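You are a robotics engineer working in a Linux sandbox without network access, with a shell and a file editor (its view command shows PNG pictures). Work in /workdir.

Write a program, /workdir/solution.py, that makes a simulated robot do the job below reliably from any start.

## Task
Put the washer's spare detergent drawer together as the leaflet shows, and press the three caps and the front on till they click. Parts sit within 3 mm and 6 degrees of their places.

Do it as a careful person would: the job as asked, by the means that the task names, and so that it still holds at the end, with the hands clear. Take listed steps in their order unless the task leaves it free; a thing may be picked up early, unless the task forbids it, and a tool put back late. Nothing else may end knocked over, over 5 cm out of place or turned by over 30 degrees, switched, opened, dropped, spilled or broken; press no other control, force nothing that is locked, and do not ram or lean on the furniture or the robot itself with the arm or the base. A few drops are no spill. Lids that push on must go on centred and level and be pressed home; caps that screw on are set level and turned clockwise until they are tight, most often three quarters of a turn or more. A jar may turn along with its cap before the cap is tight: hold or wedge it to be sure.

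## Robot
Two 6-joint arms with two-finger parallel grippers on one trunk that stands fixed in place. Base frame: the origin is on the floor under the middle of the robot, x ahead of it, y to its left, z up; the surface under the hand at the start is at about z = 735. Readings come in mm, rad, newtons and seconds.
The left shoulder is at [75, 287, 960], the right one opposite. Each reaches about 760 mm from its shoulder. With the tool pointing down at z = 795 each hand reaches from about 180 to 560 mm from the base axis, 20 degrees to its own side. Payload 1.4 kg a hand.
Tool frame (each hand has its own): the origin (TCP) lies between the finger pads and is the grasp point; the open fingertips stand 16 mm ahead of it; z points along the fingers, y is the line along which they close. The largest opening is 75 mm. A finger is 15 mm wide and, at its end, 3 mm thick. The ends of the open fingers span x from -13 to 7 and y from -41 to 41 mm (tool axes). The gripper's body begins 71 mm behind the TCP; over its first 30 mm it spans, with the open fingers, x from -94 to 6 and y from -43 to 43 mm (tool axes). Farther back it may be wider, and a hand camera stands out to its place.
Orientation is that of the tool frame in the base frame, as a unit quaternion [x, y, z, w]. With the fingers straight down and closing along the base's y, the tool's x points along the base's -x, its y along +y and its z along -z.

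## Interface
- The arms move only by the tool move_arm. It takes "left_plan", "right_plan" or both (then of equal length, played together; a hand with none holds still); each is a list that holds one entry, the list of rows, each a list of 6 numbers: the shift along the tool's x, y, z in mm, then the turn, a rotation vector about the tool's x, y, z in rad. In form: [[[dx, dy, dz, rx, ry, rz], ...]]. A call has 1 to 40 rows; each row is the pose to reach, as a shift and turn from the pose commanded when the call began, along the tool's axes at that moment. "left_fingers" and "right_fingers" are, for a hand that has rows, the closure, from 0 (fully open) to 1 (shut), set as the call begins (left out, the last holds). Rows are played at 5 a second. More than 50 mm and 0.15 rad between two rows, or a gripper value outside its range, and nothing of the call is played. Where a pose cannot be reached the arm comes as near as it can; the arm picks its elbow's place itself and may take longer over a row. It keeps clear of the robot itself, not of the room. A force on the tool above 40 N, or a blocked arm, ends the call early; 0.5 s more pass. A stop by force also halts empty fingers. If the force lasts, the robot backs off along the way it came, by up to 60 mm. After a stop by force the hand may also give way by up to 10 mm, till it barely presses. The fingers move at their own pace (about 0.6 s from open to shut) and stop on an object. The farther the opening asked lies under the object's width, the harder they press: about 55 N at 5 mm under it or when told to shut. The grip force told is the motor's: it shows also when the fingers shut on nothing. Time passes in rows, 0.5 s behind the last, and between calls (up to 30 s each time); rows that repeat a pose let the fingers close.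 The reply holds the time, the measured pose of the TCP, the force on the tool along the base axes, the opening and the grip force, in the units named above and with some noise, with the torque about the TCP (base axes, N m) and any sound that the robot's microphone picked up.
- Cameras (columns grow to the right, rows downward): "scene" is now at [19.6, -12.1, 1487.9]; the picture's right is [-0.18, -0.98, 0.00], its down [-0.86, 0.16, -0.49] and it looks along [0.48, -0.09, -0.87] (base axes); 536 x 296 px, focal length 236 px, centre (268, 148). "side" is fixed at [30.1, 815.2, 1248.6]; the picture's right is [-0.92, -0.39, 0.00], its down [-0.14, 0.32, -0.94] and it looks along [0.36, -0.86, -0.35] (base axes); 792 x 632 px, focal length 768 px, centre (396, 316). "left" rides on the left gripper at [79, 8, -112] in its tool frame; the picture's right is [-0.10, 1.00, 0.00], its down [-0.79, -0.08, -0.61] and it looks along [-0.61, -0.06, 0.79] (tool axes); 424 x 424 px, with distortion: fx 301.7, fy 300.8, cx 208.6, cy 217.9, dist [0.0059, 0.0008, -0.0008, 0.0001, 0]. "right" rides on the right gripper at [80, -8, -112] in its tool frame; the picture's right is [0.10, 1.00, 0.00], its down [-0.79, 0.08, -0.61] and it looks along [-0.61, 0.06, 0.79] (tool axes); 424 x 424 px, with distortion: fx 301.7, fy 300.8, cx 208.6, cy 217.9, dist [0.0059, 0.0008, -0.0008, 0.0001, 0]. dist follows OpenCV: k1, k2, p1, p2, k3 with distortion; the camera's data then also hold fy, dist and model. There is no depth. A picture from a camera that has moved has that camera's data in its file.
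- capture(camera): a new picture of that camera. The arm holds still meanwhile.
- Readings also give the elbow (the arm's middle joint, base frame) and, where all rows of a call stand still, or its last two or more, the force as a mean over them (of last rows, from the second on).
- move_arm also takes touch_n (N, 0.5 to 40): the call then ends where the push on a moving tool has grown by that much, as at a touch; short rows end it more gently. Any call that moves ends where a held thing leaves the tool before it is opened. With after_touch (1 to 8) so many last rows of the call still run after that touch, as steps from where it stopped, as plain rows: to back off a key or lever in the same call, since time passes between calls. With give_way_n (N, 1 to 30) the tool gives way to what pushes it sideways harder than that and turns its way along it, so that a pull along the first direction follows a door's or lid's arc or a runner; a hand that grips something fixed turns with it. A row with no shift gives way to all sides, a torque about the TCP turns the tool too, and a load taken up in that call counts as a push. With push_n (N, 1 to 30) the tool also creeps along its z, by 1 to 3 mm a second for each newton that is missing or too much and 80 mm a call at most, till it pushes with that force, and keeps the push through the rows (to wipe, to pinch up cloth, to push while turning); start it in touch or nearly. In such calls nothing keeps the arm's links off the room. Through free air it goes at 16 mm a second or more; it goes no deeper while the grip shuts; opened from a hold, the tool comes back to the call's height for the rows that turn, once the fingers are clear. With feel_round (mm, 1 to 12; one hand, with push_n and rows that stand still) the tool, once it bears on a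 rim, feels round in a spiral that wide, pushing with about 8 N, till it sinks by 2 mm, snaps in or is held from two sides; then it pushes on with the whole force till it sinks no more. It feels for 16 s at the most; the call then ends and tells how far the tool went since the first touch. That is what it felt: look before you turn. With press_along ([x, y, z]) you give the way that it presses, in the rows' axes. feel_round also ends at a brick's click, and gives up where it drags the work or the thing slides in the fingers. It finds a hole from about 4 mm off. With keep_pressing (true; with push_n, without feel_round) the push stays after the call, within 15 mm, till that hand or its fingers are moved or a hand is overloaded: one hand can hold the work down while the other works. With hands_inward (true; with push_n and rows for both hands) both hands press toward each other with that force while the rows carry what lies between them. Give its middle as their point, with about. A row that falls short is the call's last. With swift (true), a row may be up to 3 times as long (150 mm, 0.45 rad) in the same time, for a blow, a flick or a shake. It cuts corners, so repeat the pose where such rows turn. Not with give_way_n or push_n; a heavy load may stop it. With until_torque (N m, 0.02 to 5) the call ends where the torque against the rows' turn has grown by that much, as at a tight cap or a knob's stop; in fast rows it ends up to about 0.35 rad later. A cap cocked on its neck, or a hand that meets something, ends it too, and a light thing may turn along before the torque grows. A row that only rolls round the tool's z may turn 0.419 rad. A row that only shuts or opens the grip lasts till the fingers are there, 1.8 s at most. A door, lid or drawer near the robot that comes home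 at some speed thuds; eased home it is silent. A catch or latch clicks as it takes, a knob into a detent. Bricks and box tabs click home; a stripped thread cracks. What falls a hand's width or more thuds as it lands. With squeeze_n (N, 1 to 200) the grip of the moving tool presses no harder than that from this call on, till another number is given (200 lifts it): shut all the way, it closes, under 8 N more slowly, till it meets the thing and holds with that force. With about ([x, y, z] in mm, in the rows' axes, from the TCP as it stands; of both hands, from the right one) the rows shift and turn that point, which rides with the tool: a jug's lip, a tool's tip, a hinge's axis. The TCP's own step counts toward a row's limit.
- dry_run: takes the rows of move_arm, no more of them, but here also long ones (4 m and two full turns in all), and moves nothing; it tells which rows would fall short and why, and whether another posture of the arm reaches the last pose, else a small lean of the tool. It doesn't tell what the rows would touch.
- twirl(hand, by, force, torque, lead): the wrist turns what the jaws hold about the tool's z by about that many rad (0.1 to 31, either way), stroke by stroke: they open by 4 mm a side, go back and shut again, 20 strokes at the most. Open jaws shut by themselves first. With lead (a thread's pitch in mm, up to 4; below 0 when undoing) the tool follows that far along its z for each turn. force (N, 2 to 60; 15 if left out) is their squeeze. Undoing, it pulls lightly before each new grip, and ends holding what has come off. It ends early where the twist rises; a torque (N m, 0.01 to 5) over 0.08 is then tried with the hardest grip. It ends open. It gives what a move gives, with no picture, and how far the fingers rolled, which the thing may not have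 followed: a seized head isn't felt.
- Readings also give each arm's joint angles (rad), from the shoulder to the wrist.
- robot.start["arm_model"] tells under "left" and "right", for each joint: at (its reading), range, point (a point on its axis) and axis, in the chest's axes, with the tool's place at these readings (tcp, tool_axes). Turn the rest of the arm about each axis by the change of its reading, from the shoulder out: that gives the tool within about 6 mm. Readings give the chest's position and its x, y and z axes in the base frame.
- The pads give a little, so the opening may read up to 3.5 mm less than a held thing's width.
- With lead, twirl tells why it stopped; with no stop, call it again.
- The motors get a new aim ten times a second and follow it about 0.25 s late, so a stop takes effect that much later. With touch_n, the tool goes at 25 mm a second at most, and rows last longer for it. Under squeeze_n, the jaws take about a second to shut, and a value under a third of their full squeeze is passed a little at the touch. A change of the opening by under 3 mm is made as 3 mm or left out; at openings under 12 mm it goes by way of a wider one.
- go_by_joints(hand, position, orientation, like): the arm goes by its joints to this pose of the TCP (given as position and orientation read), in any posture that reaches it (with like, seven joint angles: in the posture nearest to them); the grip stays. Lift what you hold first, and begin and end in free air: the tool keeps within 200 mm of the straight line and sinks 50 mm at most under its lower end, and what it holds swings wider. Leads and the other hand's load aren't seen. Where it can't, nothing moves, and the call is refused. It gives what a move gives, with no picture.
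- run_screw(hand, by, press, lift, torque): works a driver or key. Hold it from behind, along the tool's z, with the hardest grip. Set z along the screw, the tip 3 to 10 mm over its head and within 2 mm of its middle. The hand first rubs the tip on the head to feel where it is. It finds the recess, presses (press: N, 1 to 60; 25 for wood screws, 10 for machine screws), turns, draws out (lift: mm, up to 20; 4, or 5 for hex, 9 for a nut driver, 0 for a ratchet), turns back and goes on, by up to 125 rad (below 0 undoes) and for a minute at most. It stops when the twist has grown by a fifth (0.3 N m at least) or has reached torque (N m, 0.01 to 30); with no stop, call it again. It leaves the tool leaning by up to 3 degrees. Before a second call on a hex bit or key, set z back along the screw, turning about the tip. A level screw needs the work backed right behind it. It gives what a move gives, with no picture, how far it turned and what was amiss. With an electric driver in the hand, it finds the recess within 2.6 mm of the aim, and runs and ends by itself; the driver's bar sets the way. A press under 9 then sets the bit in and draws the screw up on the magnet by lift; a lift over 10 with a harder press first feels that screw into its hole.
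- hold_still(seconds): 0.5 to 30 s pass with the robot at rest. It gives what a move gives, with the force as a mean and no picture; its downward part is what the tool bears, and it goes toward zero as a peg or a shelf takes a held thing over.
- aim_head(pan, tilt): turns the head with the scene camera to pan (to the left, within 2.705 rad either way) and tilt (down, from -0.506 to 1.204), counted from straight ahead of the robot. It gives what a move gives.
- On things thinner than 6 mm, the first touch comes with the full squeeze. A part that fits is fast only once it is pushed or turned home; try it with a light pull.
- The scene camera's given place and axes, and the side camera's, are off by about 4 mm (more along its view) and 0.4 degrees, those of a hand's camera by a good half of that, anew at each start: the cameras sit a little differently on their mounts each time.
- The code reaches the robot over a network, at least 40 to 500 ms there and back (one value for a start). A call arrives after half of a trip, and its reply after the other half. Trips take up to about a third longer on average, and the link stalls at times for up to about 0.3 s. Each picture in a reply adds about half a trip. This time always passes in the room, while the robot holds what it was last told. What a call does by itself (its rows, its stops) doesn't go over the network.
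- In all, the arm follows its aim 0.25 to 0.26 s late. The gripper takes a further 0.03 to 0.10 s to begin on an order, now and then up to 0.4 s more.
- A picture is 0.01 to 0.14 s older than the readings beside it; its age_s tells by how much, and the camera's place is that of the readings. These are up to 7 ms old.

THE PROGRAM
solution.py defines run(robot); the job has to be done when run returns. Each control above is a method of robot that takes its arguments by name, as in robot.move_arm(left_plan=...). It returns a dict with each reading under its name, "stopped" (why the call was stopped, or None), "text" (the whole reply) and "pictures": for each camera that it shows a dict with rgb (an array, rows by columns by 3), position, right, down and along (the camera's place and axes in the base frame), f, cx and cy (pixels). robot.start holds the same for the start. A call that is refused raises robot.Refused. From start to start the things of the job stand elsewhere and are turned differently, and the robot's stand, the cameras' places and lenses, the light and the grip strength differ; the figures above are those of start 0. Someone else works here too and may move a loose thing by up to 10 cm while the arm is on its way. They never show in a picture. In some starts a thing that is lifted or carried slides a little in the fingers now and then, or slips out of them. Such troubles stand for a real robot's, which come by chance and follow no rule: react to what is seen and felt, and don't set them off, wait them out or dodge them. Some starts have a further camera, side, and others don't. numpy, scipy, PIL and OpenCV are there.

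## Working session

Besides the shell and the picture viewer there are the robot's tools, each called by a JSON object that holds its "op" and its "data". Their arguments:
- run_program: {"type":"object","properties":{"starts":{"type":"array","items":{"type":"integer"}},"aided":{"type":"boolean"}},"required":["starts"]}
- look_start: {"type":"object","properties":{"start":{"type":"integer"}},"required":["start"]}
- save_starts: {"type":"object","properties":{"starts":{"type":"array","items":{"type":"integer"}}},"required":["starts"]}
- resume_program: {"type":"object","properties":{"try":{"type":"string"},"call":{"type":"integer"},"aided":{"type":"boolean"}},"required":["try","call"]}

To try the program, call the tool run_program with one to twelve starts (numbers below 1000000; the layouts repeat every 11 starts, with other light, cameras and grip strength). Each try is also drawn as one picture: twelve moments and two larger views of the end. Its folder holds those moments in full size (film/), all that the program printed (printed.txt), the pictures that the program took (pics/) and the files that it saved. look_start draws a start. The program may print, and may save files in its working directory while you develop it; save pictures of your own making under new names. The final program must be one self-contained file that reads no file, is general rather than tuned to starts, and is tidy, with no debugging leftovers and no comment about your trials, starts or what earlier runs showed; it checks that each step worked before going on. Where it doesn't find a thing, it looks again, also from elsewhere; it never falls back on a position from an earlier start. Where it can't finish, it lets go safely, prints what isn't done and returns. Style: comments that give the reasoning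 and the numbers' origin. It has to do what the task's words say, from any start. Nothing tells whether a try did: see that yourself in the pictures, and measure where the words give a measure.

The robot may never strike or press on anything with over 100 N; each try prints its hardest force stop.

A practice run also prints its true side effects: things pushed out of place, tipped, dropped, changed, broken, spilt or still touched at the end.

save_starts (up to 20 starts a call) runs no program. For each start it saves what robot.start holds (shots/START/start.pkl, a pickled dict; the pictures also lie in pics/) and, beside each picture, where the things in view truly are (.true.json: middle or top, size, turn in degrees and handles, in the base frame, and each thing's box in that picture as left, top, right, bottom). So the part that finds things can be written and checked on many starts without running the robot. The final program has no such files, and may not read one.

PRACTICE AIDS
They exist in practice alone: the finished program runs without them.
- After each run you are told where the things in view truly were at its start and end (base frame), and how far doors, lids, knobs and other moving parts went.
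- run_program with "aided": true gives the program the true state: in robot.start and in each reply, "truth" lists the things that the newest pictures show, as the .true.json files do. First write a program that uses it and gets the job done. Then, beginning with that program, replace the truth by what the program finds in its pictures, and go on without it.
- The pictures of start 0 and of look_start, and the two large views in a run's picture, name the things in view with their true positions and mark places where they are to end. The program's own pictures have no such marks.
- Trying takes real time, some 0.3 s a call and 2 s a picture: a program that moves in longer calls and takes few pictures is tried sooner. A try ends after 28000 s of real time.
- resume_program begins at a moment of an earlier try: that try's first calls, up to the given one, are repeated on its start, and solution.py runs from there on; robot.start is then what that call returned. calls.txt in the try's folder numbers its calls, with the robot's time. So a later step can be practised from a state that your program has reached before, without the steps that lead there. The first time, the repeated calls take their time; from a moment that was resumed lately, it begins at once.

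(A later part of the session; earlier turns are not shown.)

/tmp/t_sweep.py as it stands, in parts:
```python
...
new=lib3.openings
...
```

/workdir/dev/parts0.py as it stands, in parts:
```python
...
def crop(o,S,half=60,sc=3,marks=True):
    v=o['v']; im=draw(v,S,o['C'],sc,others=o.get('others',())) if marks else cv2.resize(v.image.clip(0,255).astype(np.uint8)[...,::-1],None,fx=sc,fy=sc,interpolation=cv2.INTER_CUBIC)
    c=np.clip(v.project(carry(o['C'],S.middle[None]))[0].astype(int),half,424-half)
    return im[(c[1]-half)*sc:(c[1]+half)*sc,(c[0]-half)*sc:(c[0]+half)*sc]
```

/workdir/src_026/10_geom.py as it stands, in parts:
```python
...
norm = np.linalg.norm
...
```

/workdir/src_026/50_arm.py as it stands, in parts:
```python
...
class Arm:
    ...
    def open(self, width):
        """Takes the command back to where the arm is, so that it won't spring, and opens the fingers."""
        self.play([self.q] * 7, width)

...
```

View /workdir/runs/026_start60/film.png

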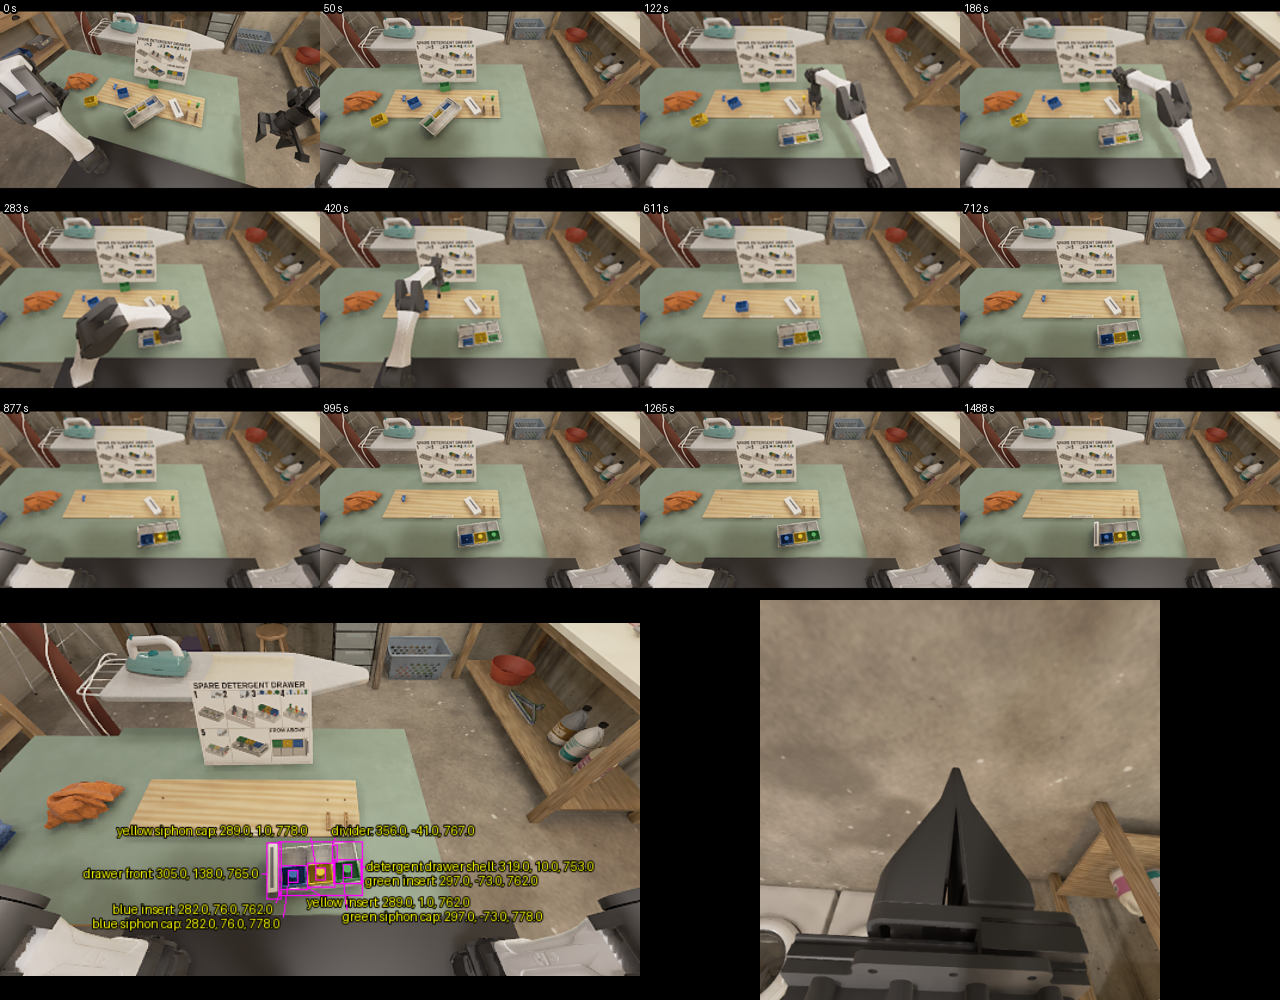

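```bash
cd /workdir && ls runs/026_start60/film && python3 -c "
from PIL import Image
import glob
for f in sorted(glob.glob('runs/026_start60/film/*.png')): print(f, Image.open(f).size)
print(Image.open('runs/026_start60/film.png').size)"; tail -3 runs/026_start60/calls.txt
```

```text
00_0s.png
01_50s.png
02_122s.png
03_186s.png
04_283s.png
05_420s.png
06_611s.png
07_712s.png
08_877s.png
09_995s.png
10_1265s.png
11_1488s.png
runs/026_start60/film/00_0s.png (640, 400)
runs/026_start60/film/01_50s.png (640, 400)
runs/026_start60/film/02_122s.png (640, 400)
runs/026_start60/film/03_186s.png (640, 400)
runs/026_start60/film/04_283s.png (640, 400)
runs/026_start60/film/05_420s.png (640, 400)
runs/026_start60/film/06_611s.png (640, 400)
runs/026_start60/film/07_712s.png (640, 400)
runs/026_start60/film/08_877s.png (640, 400)
runs/026_start60/film/09_995s.png (640, 400)
runs/026_start60/film/10_1265s.png (640, 400)
runs/026_start60/film/11_1488s.png (640, 400)
(1280, 1000)
677 1481.7 s move_arm
678 1481.8 s capture
679 1488.4 s move_arm
```

```bash
cd /workdir && python3 -c "
from PIL import Image, ImageDraw
W,H=640,190
M=Image.new('RGB',(W*2,H*6))
for i,s in enumerate(range(59,70)):
    im=Image.open(f'runs/026_start{s}/film.png').convert('RGB').crop((0,780,640,970))
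    ImageDraw.Draw(im).text((3,3),str(s),fill=(255,255,255))
    M.paste(im,(W*(i%2),H*(i//2)))
M=M.resize((int(M.width*1.3),int(M.height*1.3)),Image.LANCZOS)
M.save('m.png')"
```

```text
(no output)
```

View /workdir/m.png

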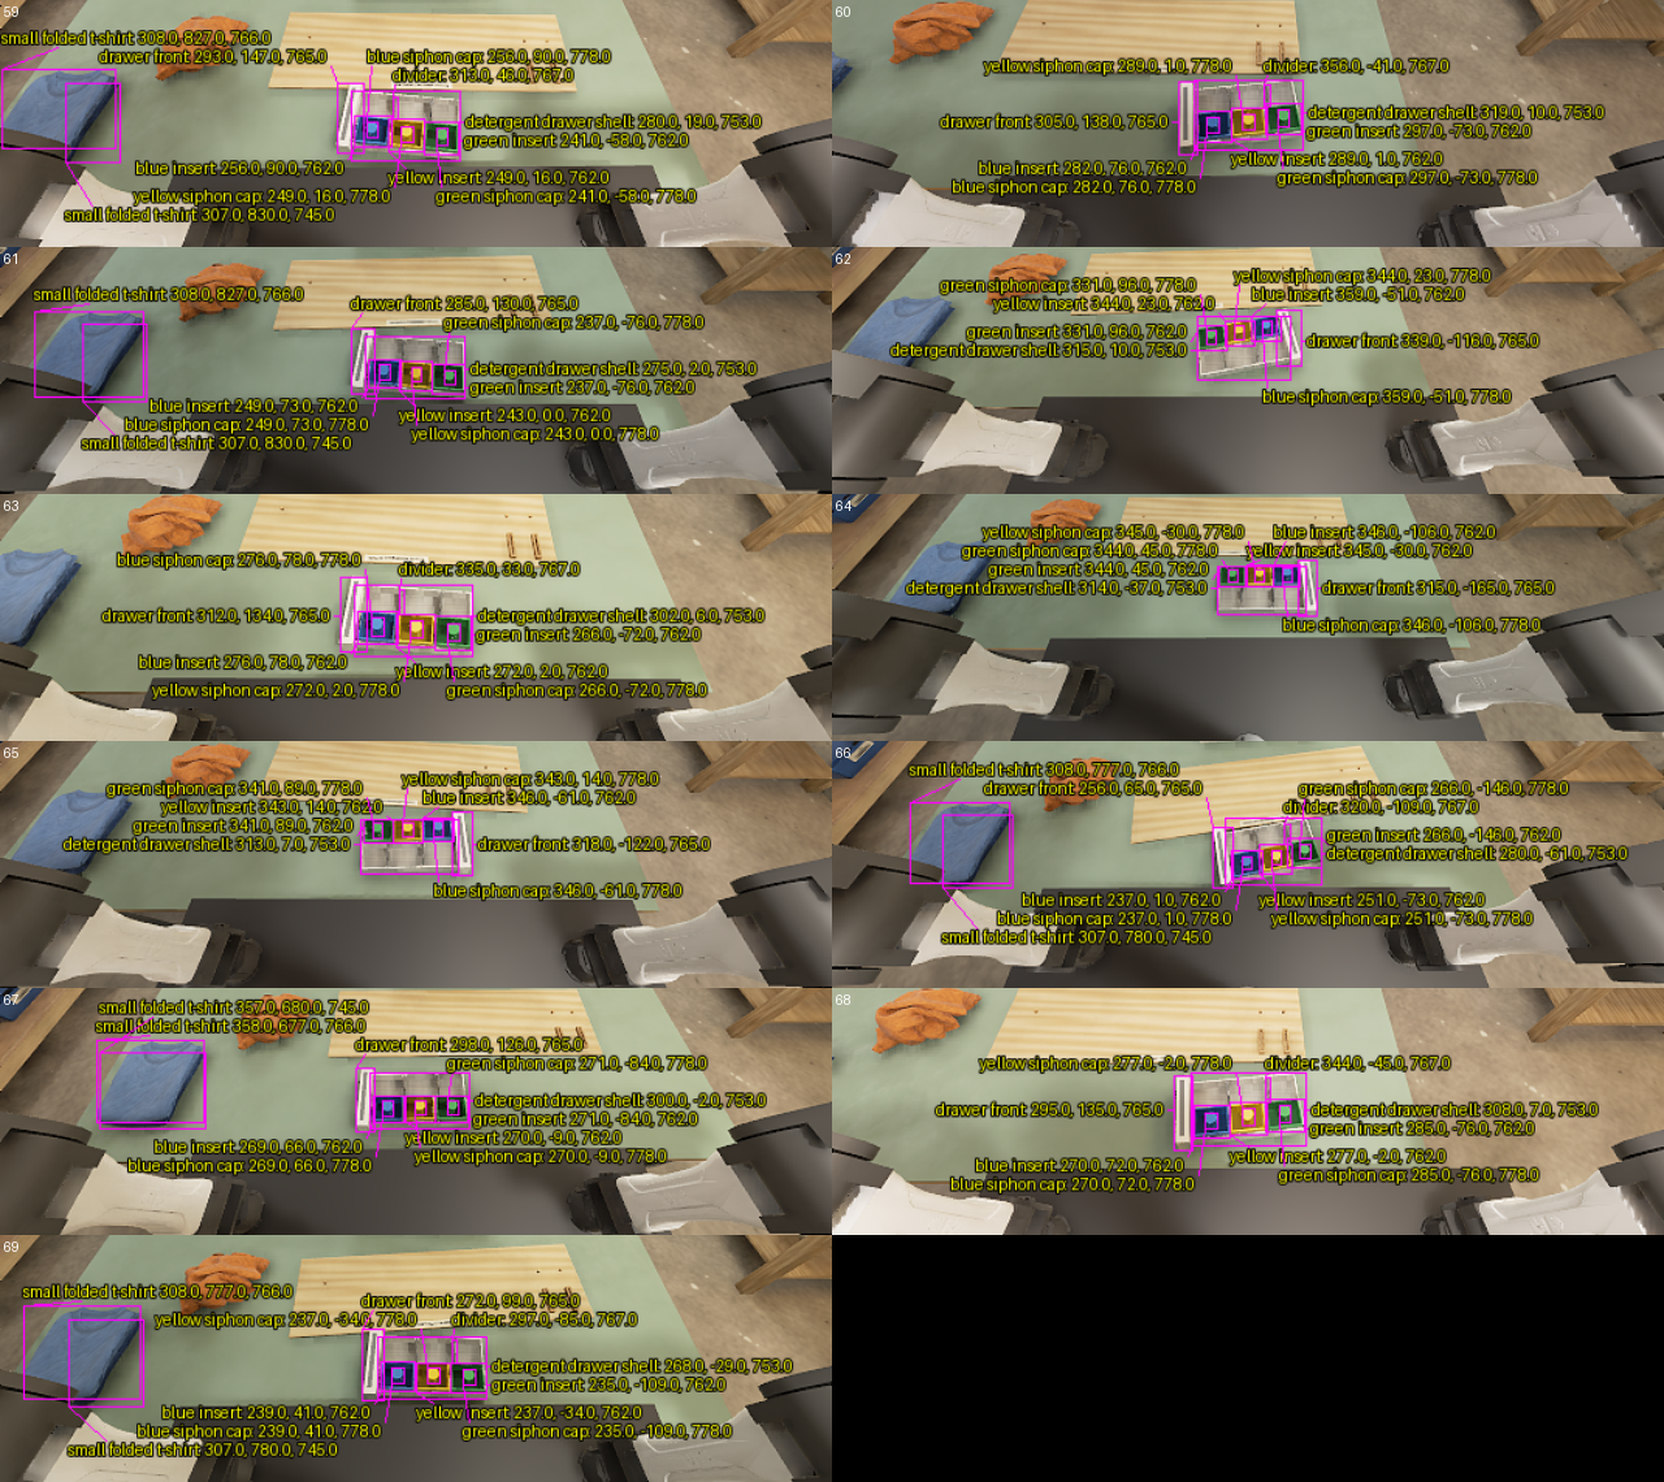

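```bash
cd /workdir && cat src/25_parts.py && cat > dev/m026.py <<'E'
import numpy as np
# shell, front, blue, yellow, green (insert = cap in x, y), one divider where labelled
D={59:[(280,19),(293,147),(256,90),(249,16),(241,-58),(313,46)],
60:[(319,10),(305,138),(282,76),(289,1),(297,-73),(356,-41)],
61:[(275,2),(285,130),(249,73),(243,0),(237,-76)],
62:[(315,10),(339,-116),(359,-51),(344,23),(331,96)],
63:[(302,6),(312,134),(276,78),(272,2),(266,-72),(335,33)],
64:[(314,-37),(315,-165),(346,-106),(345,-30),(344,45)],
65:[(313,7),(318,-122),(346,-61),(343,14),(341,89)],
66:[(280,-61),(256,65),(237,1),(251,-73),(266,-146),(320,-109)],
67:[(300,-2),(298,126),(269,66),(270,-9),(271,-84)],
68:[(308,7),(295,135),(270,72),(277,-2),(285,-76),(344,-45)],
69:[(268,-29),(272,99),(239,41),(237,-34),(235,-109),(297,-85)]}
for s,p in D.items():
    p=np.array(p,float); d=p[1]-p[0]; u=d/np.linalg.norm(d); v=np.array([-u[1],u[0]])
    print(s,[(round((q-p[0])@u,1),round((q-p[0])@v,1)) for q in p[1:]].__repr__().replace('np.float64',''))
E
python3 dev/m026.py
```

```text
# The parts' sizes were measured by fitting these solids to hand-camera pictures.
# Each has its origin in the middle of its underside.

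POCKETS = {GREEN: -81., YELLOW: -6., BLUE: 69.}     # x in the shell, told by the floor labels
SLOTS = -54.2, 30.
FLOOR = 3.


def shell_solids():
    walls = [(-120, 120, -62.5, 62.5, 0, FLOOR), (-119, 108, -1, 2, 1, 35)]
    walls += [(-120, 120, y, y + 3, 0, 35) for y in (-62.5, 59.5)]
    walls += [(x, x + 3, -62.5, 62.5, 0, 35) for x in (-120, 117)]
    walls += [(x, x + 3, 1, 61, 1, 35) for x in (-45, 30, 105)]
    walls += [(x + side * 2.4, x + side * 4.4, y, y + 4.6, 1, 31.6)
              for x in SLOTS for side in (-1, 1) for y in (-60.5, -4.6)]
    labels = [(box(x - 30, x + 30, 8.75, 52.75, 1, 3.35), colour) for colour, x in POCKETS.items()]
    return [(box(*wall), WHITE) for wall in walls] + labels


def insert_solids(colour):
    solids = [box(-35.2, 35.2, -28, 28, 0, 3), drum(10, 1, 5.5), drum(4.5, 1, 38.8)]
    solids += [box(-35.2, 35.2, side * 25.2, side * 28, 0, 45.7) for side in (-1, 1)]
    solids += [box(side * 32.4, side * 35.2, -28, 28, 0, 45.7) for side in (-1, 1)]
    return [(solid, colour) for solid in solids]


def cap_solids(colour):
    """A tube with a white ring round it, and a head with a rounded rim."""
    head = np.vstack([drum(11.8, 38.5, 40.9), drum(10.8, 40.9, 41.8)])
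    return [(drum(8.75, 0, 12.5), colour), (drum(8.6, 1, 38), WHITE), (drum(8.75, 14.1, 39), colour), (head, colour)]


def front_solids():
    """A plate with a bridge, a tongue that hangs from it and two cheeks; a stripe and the handle."""
    body = [(-3.8, 13.3, -71.8, 71.8, 0, 52.7), (-13.3, 13.3, -71.8, 71.8, 33, 52.7),
            (-13.3, -9.3, -52.4, 52.4, 19.5, 35)]
    body += [(-13.3, 13.3, side * 64.2, side * 71.8, 0, 52.7) for side in (-1, 1)]
    return [(box(*part), WHITE) for part in body] + [
        (box(-4.1, 5.5, -60.3, 60.3, 52, 53), GREY), (chamfered(9, 20.7, -45, 45, 29.2, 38.8, 2), GREY)]


DIVIDER = [(box(-1.35, 1.35, -28.4, 28.4, 0, 31.7), GREY), (box(-1.35, 1.35, -14.7, 14.7, 1, 55.9), GREY)]
STAND = [(box(*part), WOOD) for side in (-1, 1) for part in (
    (side * 2.4, side * 7, -34.1, 34.1, 0, 11.5), (-7, 7, side * 29.3, side * 34.1, 0, 11.5))]
BOARD = [(box(-380, 380, -117.5, 117.5, 0, 9), WOOD)]
PEG = [(drum(4.5, 0, 12), WOOD)]
LEAFLET = [(box(0, 3, -215, 215, 0, 310), PRINT)]
59 [((128.7), (0.0)), ((68.2), (31.1)), ((-6.1), (30.5)), ((-80.5), (31.0)), ((30.2), (-30.1))]
60 [((128.8), (0.0)), ((69.6), (29.6)), ((-5.7), (30.8)), ((-80.1), (30.9)), ((-54.7), (-31.2))]
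61 [((128.4), (0.0)), ((68.8), (31.5)), ((-4.5), (31.7)), ((-80.7), (31.8))]
62 [((128.3), (0.0)), ((68.2), (31.8)), ((-7.3), (30.9)), ((-81.5), (31.8))]
63 [((128.4), (0.0)), ((69.8), (31.5)), ((-6.3), (29.6)), ((-80.6), (29.8)), ((29.5), (-30.8))]
64 [((128.0), (0.0)), ((69.2), (31.5)), ((-6.8), (31.1)), ((-81.8), (30.6))]
65 [((129.1), (0.0)), ((69.2), (30.3)), ((-5.8), (30.2)), ((-80.9), (31.2))]
66 [((128.3), (0.0)), ((69.0), (30.6)), ((-6.4), (30.7)), ((-80.9), (29.7)), ((-54.6), (-30.3))]
67 [((128.0), (0.0)), ((68.5), (29.9)), ((-6.5), (30.1)), ((-81.5), (30.3))]
68 [((128.7), (0.0)), ((68.5), (31.2)), ((-5.8), (31.8)), ((-80.3), (31.3)), ((-55.4), (-30.6))]
69 [((128.1), (0.0)), ((69.1), (31.2)), ((-6.0), (30.8)), ((-81.0), (30.5)), ((-55.1), (-30.7))]
```

```bash
cd /workdir && cat src/80_job.py
```

```text
# ----------------------------------------------------------------- the job

SQUEEZE = 35        # N; keeps a part straight when its edge meets a rim, and spares thin plastic
SWIVEL = 3          # N; lets a part turn between the fingertips
STRONGEST = 38      # N; push fits need up to 25, the joints' friction takes the rest
SEARCH_SPOTS = np.transpose(grid((280, 430, 580), range(-450, 451, 180)))      # a look covers 13 cm round each
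DRAGGED = spreads((3, 3, 0), (0, 0, 1))     # how the shell gives way to a part that is put in


class Job:
    def __init__(self, robot):
        self.scene = Scene(robot)
        self.arms = self.scene.arms

    # Moving about

    def park(self, arm):
        if np.abs(arm.q - arm.parking).max() > 5 * DEG:
            arm.move(route(self.scene, arm, arm.parking, arm.width))

    def travel(self, arm, goal, width=None):
        """Only one arm at a time is over the table, so the two can't meet."""
        for other in self.arms:
            if other is not arm:
                self.park(other)
        arm.move(route(self.scene, arm, goal, max(width or 0, arm.width)), width)

    def lower(self, arm, tool):
        """Goes straight down to `tool`, or till something bears the hand. No step asks for more
        than 7 mm, which press with about 4 N."""
        while (height := arm.pose[2, 3] - tool[2, 3]) > 2:
            arm.line(shift(z=max(height - 7, 0)) @ tool, speed=4)
            LOG('   lower', round(height, 1), (arm.pose[:3, 3] - tool[:3, 3]).round(1))  # DEV
            if arm.pose[2, 3] - tool[2, 3] > height - 2:
                break

    # Looking

    def look(self, arm, *things, seek=False):
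        """Takes a picture and finds these things in it; `sharp` then tells which were found.
        With `seek` the last one is searched for if it isn't where it was."""
        scene, view = self.scene, self.scene.photograph(arm)
        SNAP(scene, arm, things, seek)  # DEV
        for thing in dict.fromkeys(things):
            if thing is arm.held:
                thing.loosen(arm.slippage / 40)
            # The head camera can't tell how a small thing lies, so that is searched for anew.
            sure = thing.known and (thing.sharp or thing.parent or thing is scene.shell)
            thing.sharp = bool(sure and scene.follow(view, thing))
        thing = things[-1]
        if seek and not thing.sharp:
            thing.sharp = scene.search(view, thing)
        if thing is scene.front and thing.sharp and thing.parent is None:
            scene.check_front(view)
        SEEN(scene, view)  # DEV
        return thing.sharp

    def inspect(self, part, arms=None, distance=110, tries=3):
        """Looks at a part from above. If it doesn't show, looks again from another side: at best
        from square to the earlier ones, since a thin part may have been edge-on."""
        scene, sides = self.scene, np.zeros((0, 2))
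        near = [scene.shell] * bool(scene.shell.known and norm(part.centre - scene.shell.centre) < 200)

        def cost(way):
            price, arm, q = way
            alike = sides @ arm.forward(q)[:2, 0]
            return price + norm(q - arm.q) / 2 + (6 * alike ** 2 + 6 * np.maximum(alike, 0)).sum()

        for _ in range(tries):
            ways = [way for way in vantages(scene, part.centre, distance + part.shape.half[2])
                    if way[1] in (arms or self.arms) and not way[1].held]
            if not ways:
                break
            _, arm, q = min(ways, key=cost)
            sides = np.vstack([sides, arm.forward(q)[:2, 0]])
            self.travel(arm, q, FULL_WIDTH)
            if self.look(arm, *near, part, seek=True):
                return True
        return False

    def review(self):
        """Checks with the head camera that nothing has been moved, and finds what has."""
        scene = self.scene
        for arm in self.arms:
            self.park(arm)
        view = scene.overview()
        for part in scene.parts:
            if part.parent is None and not (part.known and scene.follow(view, part, 0.2) is not False):
                part.sharp = False
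                scene.adopt(view, part, scene.hunt(view, part, part.ways, 0.25)[1])
        scene.map_obstacles(view)
        SEEN(scene, view)  # DEV

    def find(self, part):
        """Finds a part afresh: at its last place, else where the head camera shows it, else all
        over the table, from that last place outward."""
        last = part.centre[:2]
        if part.parent not in self.scene.stands:
            part.attach(None)
        part.sharp = False
        if self.inspect(part):
            return
        part.lose(last)
        self.review()
        if part.known and self.inspect(part):
            return
        for spot in sorted(SEARCH_SPOTS, key=lambda spot: norm(spot - last)):
            part.lose(spot)
            if self.inspect(part, tries=1):
                return
        part.lose(last)
        raise Trouble(f'the {part.name} is not to be seen')

    def begin(self):
        scene = self.scene
        for arm in self.arms:
            arm.move([HIGH + (arm.q[0], 0, 0, 0, 0, 0), arm.parking], FULL_WIDTH)
        if not any(scene.survey(scene.overview(pan)) for pan in (0, 0.25, -0.25)):
            raise Trouble('the board with the parts is not to be seen')
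        for arm in self.arms:
            for share in 0, 0.3, -0.3, 1:
                self.travel(arm, HIGH + share * (arm.parking - HIGH))
                if scene.calibrate(arm):
                    break
            # The shell is large and full of edges, so a look at it tells much of the arm's errors.
            self.inspect(scene.shell, [arm], 150, 2)

    # Picking and placing

    def reach_for(self, part, aim):
        """Brings the open fingers to 26 mm before the grip that `aim()` plans. The plan stands
        unless a look shows the part elsewhere."""
        if not part.sharp:
            hop = aim()
            if not (part.known and np.isfinite(hop.cost) and self.inspect(part, [hop.arm], tries=1)):
                self.find(part)
        for _ in range(5):
            hop, planned = aim(), part.pose
            if not np.isfinite(hop.cost):
                raise Blocked(part)
            arm, tool = hop.arm, hop.symmetry @ hop.grip.tool
            width = openings(self.scene, hop.grip, (part.pose @ tool)[None], [part])[1][0]
            LOG('  hop', part.name, arm.side, round(hop.cost, 1), hop.grip.width, width, 'lean', round(np.arccos(-(part.pose @ tool)[2, 2]) / DEG), 'last', hop.last, hop.end[:3, 3].round())  # DEV
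            self.travel(arm, arm.solve(part.pose @ tool @ shift(z=-HOVER)), width)
            if self.look(arm, part) and close(part.pose, planned, 20, 15):
                planned = part.pose
                arm.move([arm.solve(part.pose @ tool @ shift(z=-26))], speed=15)
                if self.look(arm, part) and close(part.pose, planned, 8, 8):
                    return hop
            if not part.sharp:
                part.failures[arm.number, hop.number] += 0.5
                self.find(part)
        raise Trouble(f'the {part.name} doesn\'t keep still')

    def close_on(self, arm, tool, grip):
        arm.line(tool)
        arm.creep(tool)
        if grip.sink:
            self.lower(arm, shift(z=-grip.sink) @ tool)
        # A part that shifts as the fingers shut may halt the arm; their opening tells what came of it.
        bear(arm.squeeze, SQUEEZE)
        LOG('   gripped', arm.width, grip.width, (to_step(inverse(tool) @ arm.pose) / spreads(1, 1)).round(1))  # DEV
        # The pads give by up to 3.5 mm.
        if not max(1.2, grip.width - 4) < arm.width < grip.width + 2:
            raise Trouble('the part isn\'t rightly between the fingers')

    def pick(self, part, aim):
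        """Takes a part with the grip that `aim()` plans for it, and lifts it."""
        hop = self.reach_for(part, aim)
        arm, grip, width = hop.arm, hop.grip, hop.arm.width
        part.attach(part.parent, hop.symmetry)
        part.failures[arm.number, hop.number] += 1      # till the grip has proved good
        try:
            self.close_on(arm, part.pose @ grip.tool, grip)
        except Trouble:
            part.sharp = False
            self.withdraw(arm, width)
            raise
        # The fingers centre the part and square it up; it keeps its place between them.
        part.source = part.pose
        part.attach(arm)
        offset = to_step(part.local @ grip.tool) * (1, 0, 1, 0, 1, 0)
        part.put(arm, to_pose(offset) @ inverse(grip.tool), spreads((1.2, 0.3, 1.2), (grip.rock, 2 + grip.rock / 3, 0.5)))
        arm.held, arm.grip = part, hop.number
        arm.line(shift(z=HOVER) @ arm.pose)
        part.failures[arm.number, hop.number] -= self.look(arm, part)
        return hop

    def withdraw(self, arm, width):
        arm.open(min(width, FULL_WIDTH))
        arm.line(arm.pose @ shift(z=-HOVER))

    def release(self, arm, width):
        part, arm.held = arm.held, None
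        part.attach(None)
        self.withdraw(arm, width)

    def set_down(self, arm, pose):
        scene, part = self.scene, arm.held
        self.travel(arm, arm.solve(shift(z=HOVER) @ pose @ inverse(part.local)))
        self.look(arm, part)
        arm.line(shift(z=8) @ pose @ inverse(part.local))
        self.look(arm, part)
        self.lower(arm, shift(z=-18) @ pose @ inverse(part.local))
        LOG('   set down', (to_step(inverse(pose) @ part.pose) / spreads(1, 1)).round(1))  # DEV
        self.release(arm, arm.width + 20)
        if scene.rests(part, pose):
            part.put(None, scene.settled(part, part.pose), spreads((3, 3, 0.4), (0.3, 0.3, 3)))
            part.sharp = True
            self.look(arm, part)
        else:
            self.find(part)

    def convey(self, part, aim):
        """Hop by hop till the last one, which is returned with the part in the hand."""
        for _ in range(8):
            hop = aim() if part.parent in self.arms else self.pick(part, aim)
            if not np.isfinite(hop.cost):
                raise Blocked(part)
            if hop.last:
                return hop
            self.set_down(hop.arm, hop.end)
        raise Trouble(f'the {part.name} won\'t come nearer')

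    def set_aside(self, part):
        """Takes a part to the open table. If no grip can lay it down level, it is let go aslant to
        find its own rest; if there is no room, it is put back."""
        def aim():
            up = part.pose[2, :3]
            steady = max(np.vstack([rest[2] @ part.symmetries[:, :3, :3] for rest in part.rests[:part.steady]]), key=up.dot)
            for share in 1, 0.5, 0:
                hop = plan(self.scene, part, spare_places(self.scene, part, [upward(unit(up + share * (steady - up)))]))
                if np.isfinite(hop.cost):
                    return hop
            return plan(self.scene, part, part.source[None]) if part.parent in self.arms else hop

        hop = self.convey(part, aim)
        self.set_down(hop.arm, hop.end)

    def make_way(self, part):
        """Does something about a part that can't be taken to its seat. If it can be gripped, it is
        fetched out; else the nearest thing that keeps the fingers from it is moved. The shell is
        moved if that is the thing, or if the seat is out of reach."""
        scene = self.scene

        def free_of(other):
            ignore = other, *(p for p in scene.parts if p.done and other is scene.shell)
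            return np.isfinite(pick_costs(scene, part, ignore)[0]).any()

        if part.parent in self.arms:
            return self.set_aside(part)
        if part.host and np.isinf(seat_costs(scene, part, part.host.pose @ part.seat[None])).all():
            return self.bring_shell(part)
        loose = [p for p in scene.parts if p.parent is None and p.known]
        other = next(filter(free_of, [part, *sorted(loose, key=lambda p: norm(p.centre - part.centre))]), None)
        if other is None:
            self.find(part)
        elif other is scene.shell or other.parent:
            self.bring_shell(part)
        else:
            self.set_aside(other)

    def bring_shell(self, away_from=None):
        scene, held = self.scene, self.scene.shell.parent
        sites, prices, crowds = shell_sites(scene)
        good = [i for i, crowd in enumerate(crowds) if away_from not in crowd and not (held and crowd)]
        if not good:
            raise Trouble('there is no room for the drawer')
        scene.site = sites[good[0]]
        for part in crowds[good[0]]:
            self.set_aside(part)
        good = [i for i in good if set(crowds[i]) <= set(crowds[good[0]])]
        hop = self.convey(scene.shell, lambda: plan(scene, scene.shell, sites[good], prices[good] - prices[good[0]]))
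        self.set_down(hop.arm, hop.end)
        scene.site = scene.shell.pose
        scene.shell.done |= scene.shell.sharp

    def stand_up(self, divider):
        """A divider that lies flat can be taken only by its edges, square to the fingers. Held
        lightly by its tab, with its foot against the board's edge, it swivels between the
        fingertips as the hand swings it upright."""
        scene = self.scene
        # The arm that raises it has to reach its slot too, even if it ends somewhat askew.
        upright = [grip.width == TAB and not grip.sink for grip in divider.grips]
        seating = np.minimum(seat_costs(scene, divider, scene.shell.pose @ divider.seat[None])[0][:, upright], 80)
        extra = np.where([grip.width == TAB for grip in divider.grips], seating.mean(1, keepdims=True) - seating.min(), np.inf)
        hop = self.convey(divider, lambda: plan(scene, divider, *ledges(scene, divider), extra=extra))
        arm, ledge = hop.arm, inverse(scene.board.pose) @ hop.end
        inward = -unit(hop.end[:3, 2] * (1, 1, 0))
        self.travel(arm, arm.solve(frame(place=HOVER * Z - 10 * inward) @ hop.end @ inverse(divider.local)))
        self.look(arm, scene.board, divider)
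        slanted = scene.board.pose @ ledge
        self.lower(arm, frame(place=-10 * inward) @ slanted @ inverse(divider.local))
        arm.squeeze(SWIVEL)
        # The pivot is where the fingertips pinch it; at the end the fingers point along the tab.
        pivot = shift(z=FINGER[0, 0] - 1.5)
        across = inverse(divider.local) @ pivot
        along = frame(align(across[:3, 2], -Z) @ across[:3, :3], across[2, 3] * Z)
        upright = frame(align(slanted[:3, 2], Z) @ slanted[:3, :3], slanted[:3, 3])
        # The arm is soft, so the command leads by what the hand has lagged; 1 cm pushes with 2 N.
        # While the divider is nearly flat, only that push keeps its foot from riding over the edge.
        lead = 0.
        for share in 0, 0, 0.2, 0.4, 0.7, 1, 1:
            tool = between(slanted, upright, share) @ between(across, along, share) @ inverse(pivot)
            arm.line(frame(place=lead * inward + (1 - share) * (10 * inward - 4 * Z)) @ tool, speed=4)
            lead = np.clip(lead + (tool - arm.pose)[:3, 3] @ inward, 0, 15)
            LOG('   swing', share, round(lead, 1), round((arm.pose - tool)[:3, 3] @ inward, 1), round((arm.pose - tool)[2, 3], 1))  # DEV
        arm.squeeze(SQUEEZE)
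        divider.put(arm, pivot @ inverse(along), spreads((3, 0.3, 4), (1, 12, 1)))
        arm.line(shift(z=HOVER) @ arm.pose)
        if not self.look(arm, divider):
            raise Trouble(f'the {divider.name} hasn\'t come upright')
        LOG('   stood up', (to_step(divider.local @ along @ inverse(pivot)) / spreads(1, 1)).round(1), along[2, 3].round())  # DEV

    # Fitting

    def seat_plan(self, part):
        return plan(self.scene, part, (part.host.pose @ part.seat)[None], host=part.host)

    def seat_tool(self, part, hook, aside, z, tip):
        """The tool's pose that holds a part z above its entry and off by `aside`, with this share
        of the hook's tip."""
        tipped = frame(turn(tip * hook.tip), hook.corner + aside + (part.entry + z) * Z)
        return part.host.pose @ part.seat @ tipped @ frame(place=-hook.corner) @ inverse(part.local)

    def watch(self, arm):
        """Looks at the held part and at its seat, if need be again from 8 cm higher."""
        part = arm.held
        for _ in range(2):
            if self.look(arm, self.scene.shell, part.host, part) and part.host.sharp:
                return
            arm.line(shift(z=80) @ arm.pose)
        raise Trouble(f'the {part.name} or its seat is not to be seen')

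    def thread(self, arm, hook):
        """Tries to get the held part past the rim of its seat; tells whether it went in."""
        part = arm.held
        tool = partial(self.seat_tool, part, hook)
        self.travel(arm, arm.solve(tool(hook.clear, hook.lead + 25, 1)))
        self.watch(arm)
        for _ in range(3):
            corner = carry(part.local, hook.corner[None])[0]
            arm.settle(tool(hook.clear, hook.lead + 6, 1), corner, 1)
            self.watch(arm)
            miss = carry(arm.pose, corner[None])[0] - carry(tool(hook.clear, hook.lead + 6, 1), corner[None])[0]
            LOG('   miss', miss.round(2), hook.corner.round())  # DEV
            if norm(miss[:2]) < 1.5:
                break
        # The corner goes 3 mm under the rim; that of the long front can go 4 mm deeper, to be sure.
        dipped = 0.8 * hook.lead - 3
        arm.descend(miss[2] + hook.lead + 6 - dipped)
        LOG('   dipped', (to_step(inverse(tool(0, 0, 1) @ part.local @ frame(place=hook.corner)) @ part.pose @ frame(place=hook.corner)) / spreads(1, 1)).round(1))  # DEV
        arm.line(tool(hook.snug, dipped - 2, 1), tool(hook.snug, dipped - 4, 0.3), tool(hook.snug / 2, -8, 0), speed=3)
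        LOG('   hooked', (part.offset() - part.entry * np.eye(6)[2]).round(1))  # DEV
        for wiggle in False, True:
            if wiggle:
                share = np.linspace(0, 1, 19)[1:]
                spiral = (rz(share * 6 * np.pi) @ X) * (2 + 6 * share[:, None])
                arm.line(*frame(place=spiral) @ tool(0, part.offset()[2] - part.entry - 4, 0), speed=3)
                LOG('   wiggled', (part.offset() - part.entry * np.eye(6)[2]).round(1))  # DEV
            self.lower(arm, tool(0, part.stop - 7 - part.entry, 0))
            LOG('   went', part.offset().round(1))  # DEV
            if part.offset()[2] < (part.entry + part.stop) / 2:
                # A thin part can also go down beside its seat, or drag the shell along, or slide in the fingers.
                self.scene.shell.loosen(DRAGGED)
                self.look(arm, self.scene.shell, part.host, part)
                if norm(part.offset()[:2]) < 3.8 and part.offset()[2] < part.entry - 2:
                    return True
                break
            if part.snaps and not wiggle:
                part.sound(part.entry, part.entry + hook.lead)
        part.loosen(arm.slippage / 4)
        arm.line(shift(z=part.entry - part.offset()[2] + hook.lead + 20) @ arm.pose)
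        return False

    def fit_in(self, hop):
        """Puts the held part into its seat, as far as it goes by itself."""
        arm, part = hop.arm, hop.arm.held
        seat, end = part.host.pose @ part.seat, hop.end @ hop.grip.tool @ part.local
        part.attach(arm, min(part.symmetries, key=lambda turned: norm(end @ turned - seat)))

        def cost(hook):
            """A corner on the camera's side is seen best."""
            return reach_costs(arm, self.seat_tool(part, hook, 0, 0, 1)) - unit(hook.corner) @ part.local[0, :3]

        best = sorted(part.hooks, key=cost)[:3]
        part.failures[arm.number, arm.grip] += 1        # tells against this grip if there is another try
        if not any(self.thread(arm, hook) for hook in (best * 6)[:6]):
            raise Trouble(f'the {part.name} won\'t go in')
        height = part.offset()[2]
        self.release(arm, arm.width + 12)
        self.check_seat(arm, part, height)

    def check_seat(self, arm, part, height):
        """Looks how a part sits that was let go or pressed at this height; that may shift the shell."""
        snapped = part.snaps and any(arm.snapped for arm in self.arms)
        self.scene.shell.loosen(DRAGGED)
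        part.sit(*((0, 0.3) if snapped else (max(height, 0), 2)))
        if not self.look(arm, self.scene.shell, part.host, part) and not snapped:
            self.find(part)
        part.snaps &= not snapped
        LOG('   rests', part.offset().round(2), part.snaps)  # DEV

    def press_home(self, part):
        """Presses on a part's crown with the shut fingertips."""
        def crown():
            return carry(part.pose, part.crown[None])[0]

        def cost(way):
            """The command runs ahead of the bent arm, and it too has to keep clear of the trunk.
            The tips are 12 mm wide along the tool's x; that goes across a divider's thin edge."""
            price, arm, q = way
            balls, bent = hand_balls(0), arm.forward(q + arm.bend(q, STRONGEST, Z * FINGER[0, 0]))
            price += max((balls[:, 3] - trunk_distance(carry(bent, balls[:, :3]))).max(), 0)
            return price + norm(q - arm.q) + 10 * (part in self.scene.dividers) * abs(bent[:3, 0] @ part.pose[:3, 1])

        ways = vantages(self.scene, crown(), FINGER[0, 0] + 25, 0, (0,))
        if not ways:
            raise Blocked(part)
        _, arm, q = min(ways, key=cost)
        self.travel(arm, q, 0)
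        for _ in range(2):
            if not self.look(arm, self.scene.shell, part.host, part):
                return self.find(part)
            touch = frame(arm.true_pose(q)[:3, :3], crown() + Z * FINGER[0, 0])
            arm.settle(shift(z=4) @ touch, Z * FINGER[0, 0], 1.2)
        arm.descend(arm.pose[2, 3] - touch[2, 3] + 3)
        way = part.offset()[2]
        # A hard landing may halt the arm; the look tells what came of it.
        bear(arm.press, touch, np.inf if part.snaps else way - 1.5, STRONGEST)
        height = way + min(arm.pose[2, 3] - touch[2, 3], 0)
        arm.line(shift(z=HOVER) @ arm.pose)
        self.check_seat(arm, part, height)

    def install(self, part):
        LOG('PART', part.name)  # DEV
        scene = self.scene
        if not part.known or (part.seated and not part.sharp):
            self.find(part)
        # If the shell has been pushed up to the board, that would keep the front from going down.
        under = carry(scene.shell.pose @ part.in_shell, part.shape.corners)
        if (scene.level(*under.T[:2]) > under[:, 2] + 3).any():
            return self.bring_shell()
        if part.parent in self.arms or not part.seated:
            if part in scene.dividers and part.parent not in scene.stands and not self.seat_plan(part).last:
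                self.stand_up(part)
            self.fit_in(self.convey(part, lambda: self.seat_plan(part)))
        # The task allows 3 mm, and a look is good to about 1. A snap can pass unheard between two
        # calls, so after three full presses a look that shows no gap will do.
        for allowed in 1.2, 2, 2.5:
            if part.seated and (part.snaps or part.offset()[2] > allowed):
                self.press_home(part)
        if not part.seated or part.offset()[2] > (1 if part.snaps else 2.5):
            self.find(part)
            raise Trouble(f'the {part.name} isn\'t home')
        part.done = True
        part.sit(0, 0.3)
        self.scene.take_stock()
        for arm in self.arms:
            arm.snapped = False

    # Putting things right

    def recover(self, wanted=()):
        """Finds what has fallen or been moved, and sets down what is still held, unless it is wanted."""
        for arm in self.arms:
            if arm.holding:
                arm.line(shift(z=HOVER) @ arm.pose)
                self.look(arm, arm.held)
            elif part := arm.held:
                self.release(arm, arm.width + 12)
                part.lose(part.centre[:2])
                self.find(part)
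        self.review()
        for arm in self.arms:
            if arm.held and not (arm.held in wanted and arm.held.sharp):
                self.set_aside(arm.held)

    def advance(self, step, tries):
        """One more try at a step of the leaflet, with the part that has had the fewest."""
        part = min(step, key=tries.get)
        try:
            # What hasn't gone in after two tries with one grip is set down and taken anew.
            self.recover([p for p in step if tries[p] % 3 < 2])
            if part.host is None:
                return self.bring_shell()
            part = min(step, key=lambda p: (p.parent not in self.arms, tries[p], not p.seated, self.seat_plan(p).cost))
            self.install(part)
        except Blocked as blocked:
            LOG('BLOCKED', blocked)  # DEV
            self.make_way(blocked.part)
        finally:
            tries[part] += 1

    def assemble(self):
        scene = self.scene
        self.begin()
        tries = dict.fromkeys(scene.parts, 0)
        for step in [scene.shell], scene.dividers, scene.inserts, scene.caps, [scene.front]:
            while left := [part for part in step if not part.done and tries[part] < 12]:
                bear(self.advance, left, tries)
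            if not all(part.done for part in step):
                return

    def work(self):
        bear(self.assemble)
        for _ in range(3):
            if any(arm.held for arm in self.arms):
                bear(self.recover)
        for arm in self.arms:
            bear(self.park, arm)
        missing = [part.name for part in self.scene.parts if not part.done]
        print('Not done: ' + ', '.join(missing) if missing else 'The drawer is put together.')


def bear(action, *arguments):
    """Does something, and only reports it if it goes wrong. That also covers a refused call or a
    fit that breaks down: whatever happens, the hands have to end empty and clear."""
    try:
        action(*arguments)
    except Exception as trouble:
        print(trouble)
        LOG('TROUBLE', trouble if isinstance(trouble, Trouble) else 'CRASH ' + traceback.format_exc())  # DEV
        if not isinstance(trouble, Trouble): print('CRASH', traceback.format_exc()[-300:])  # DEV


def run(robot):
    Job(robot).work()
```

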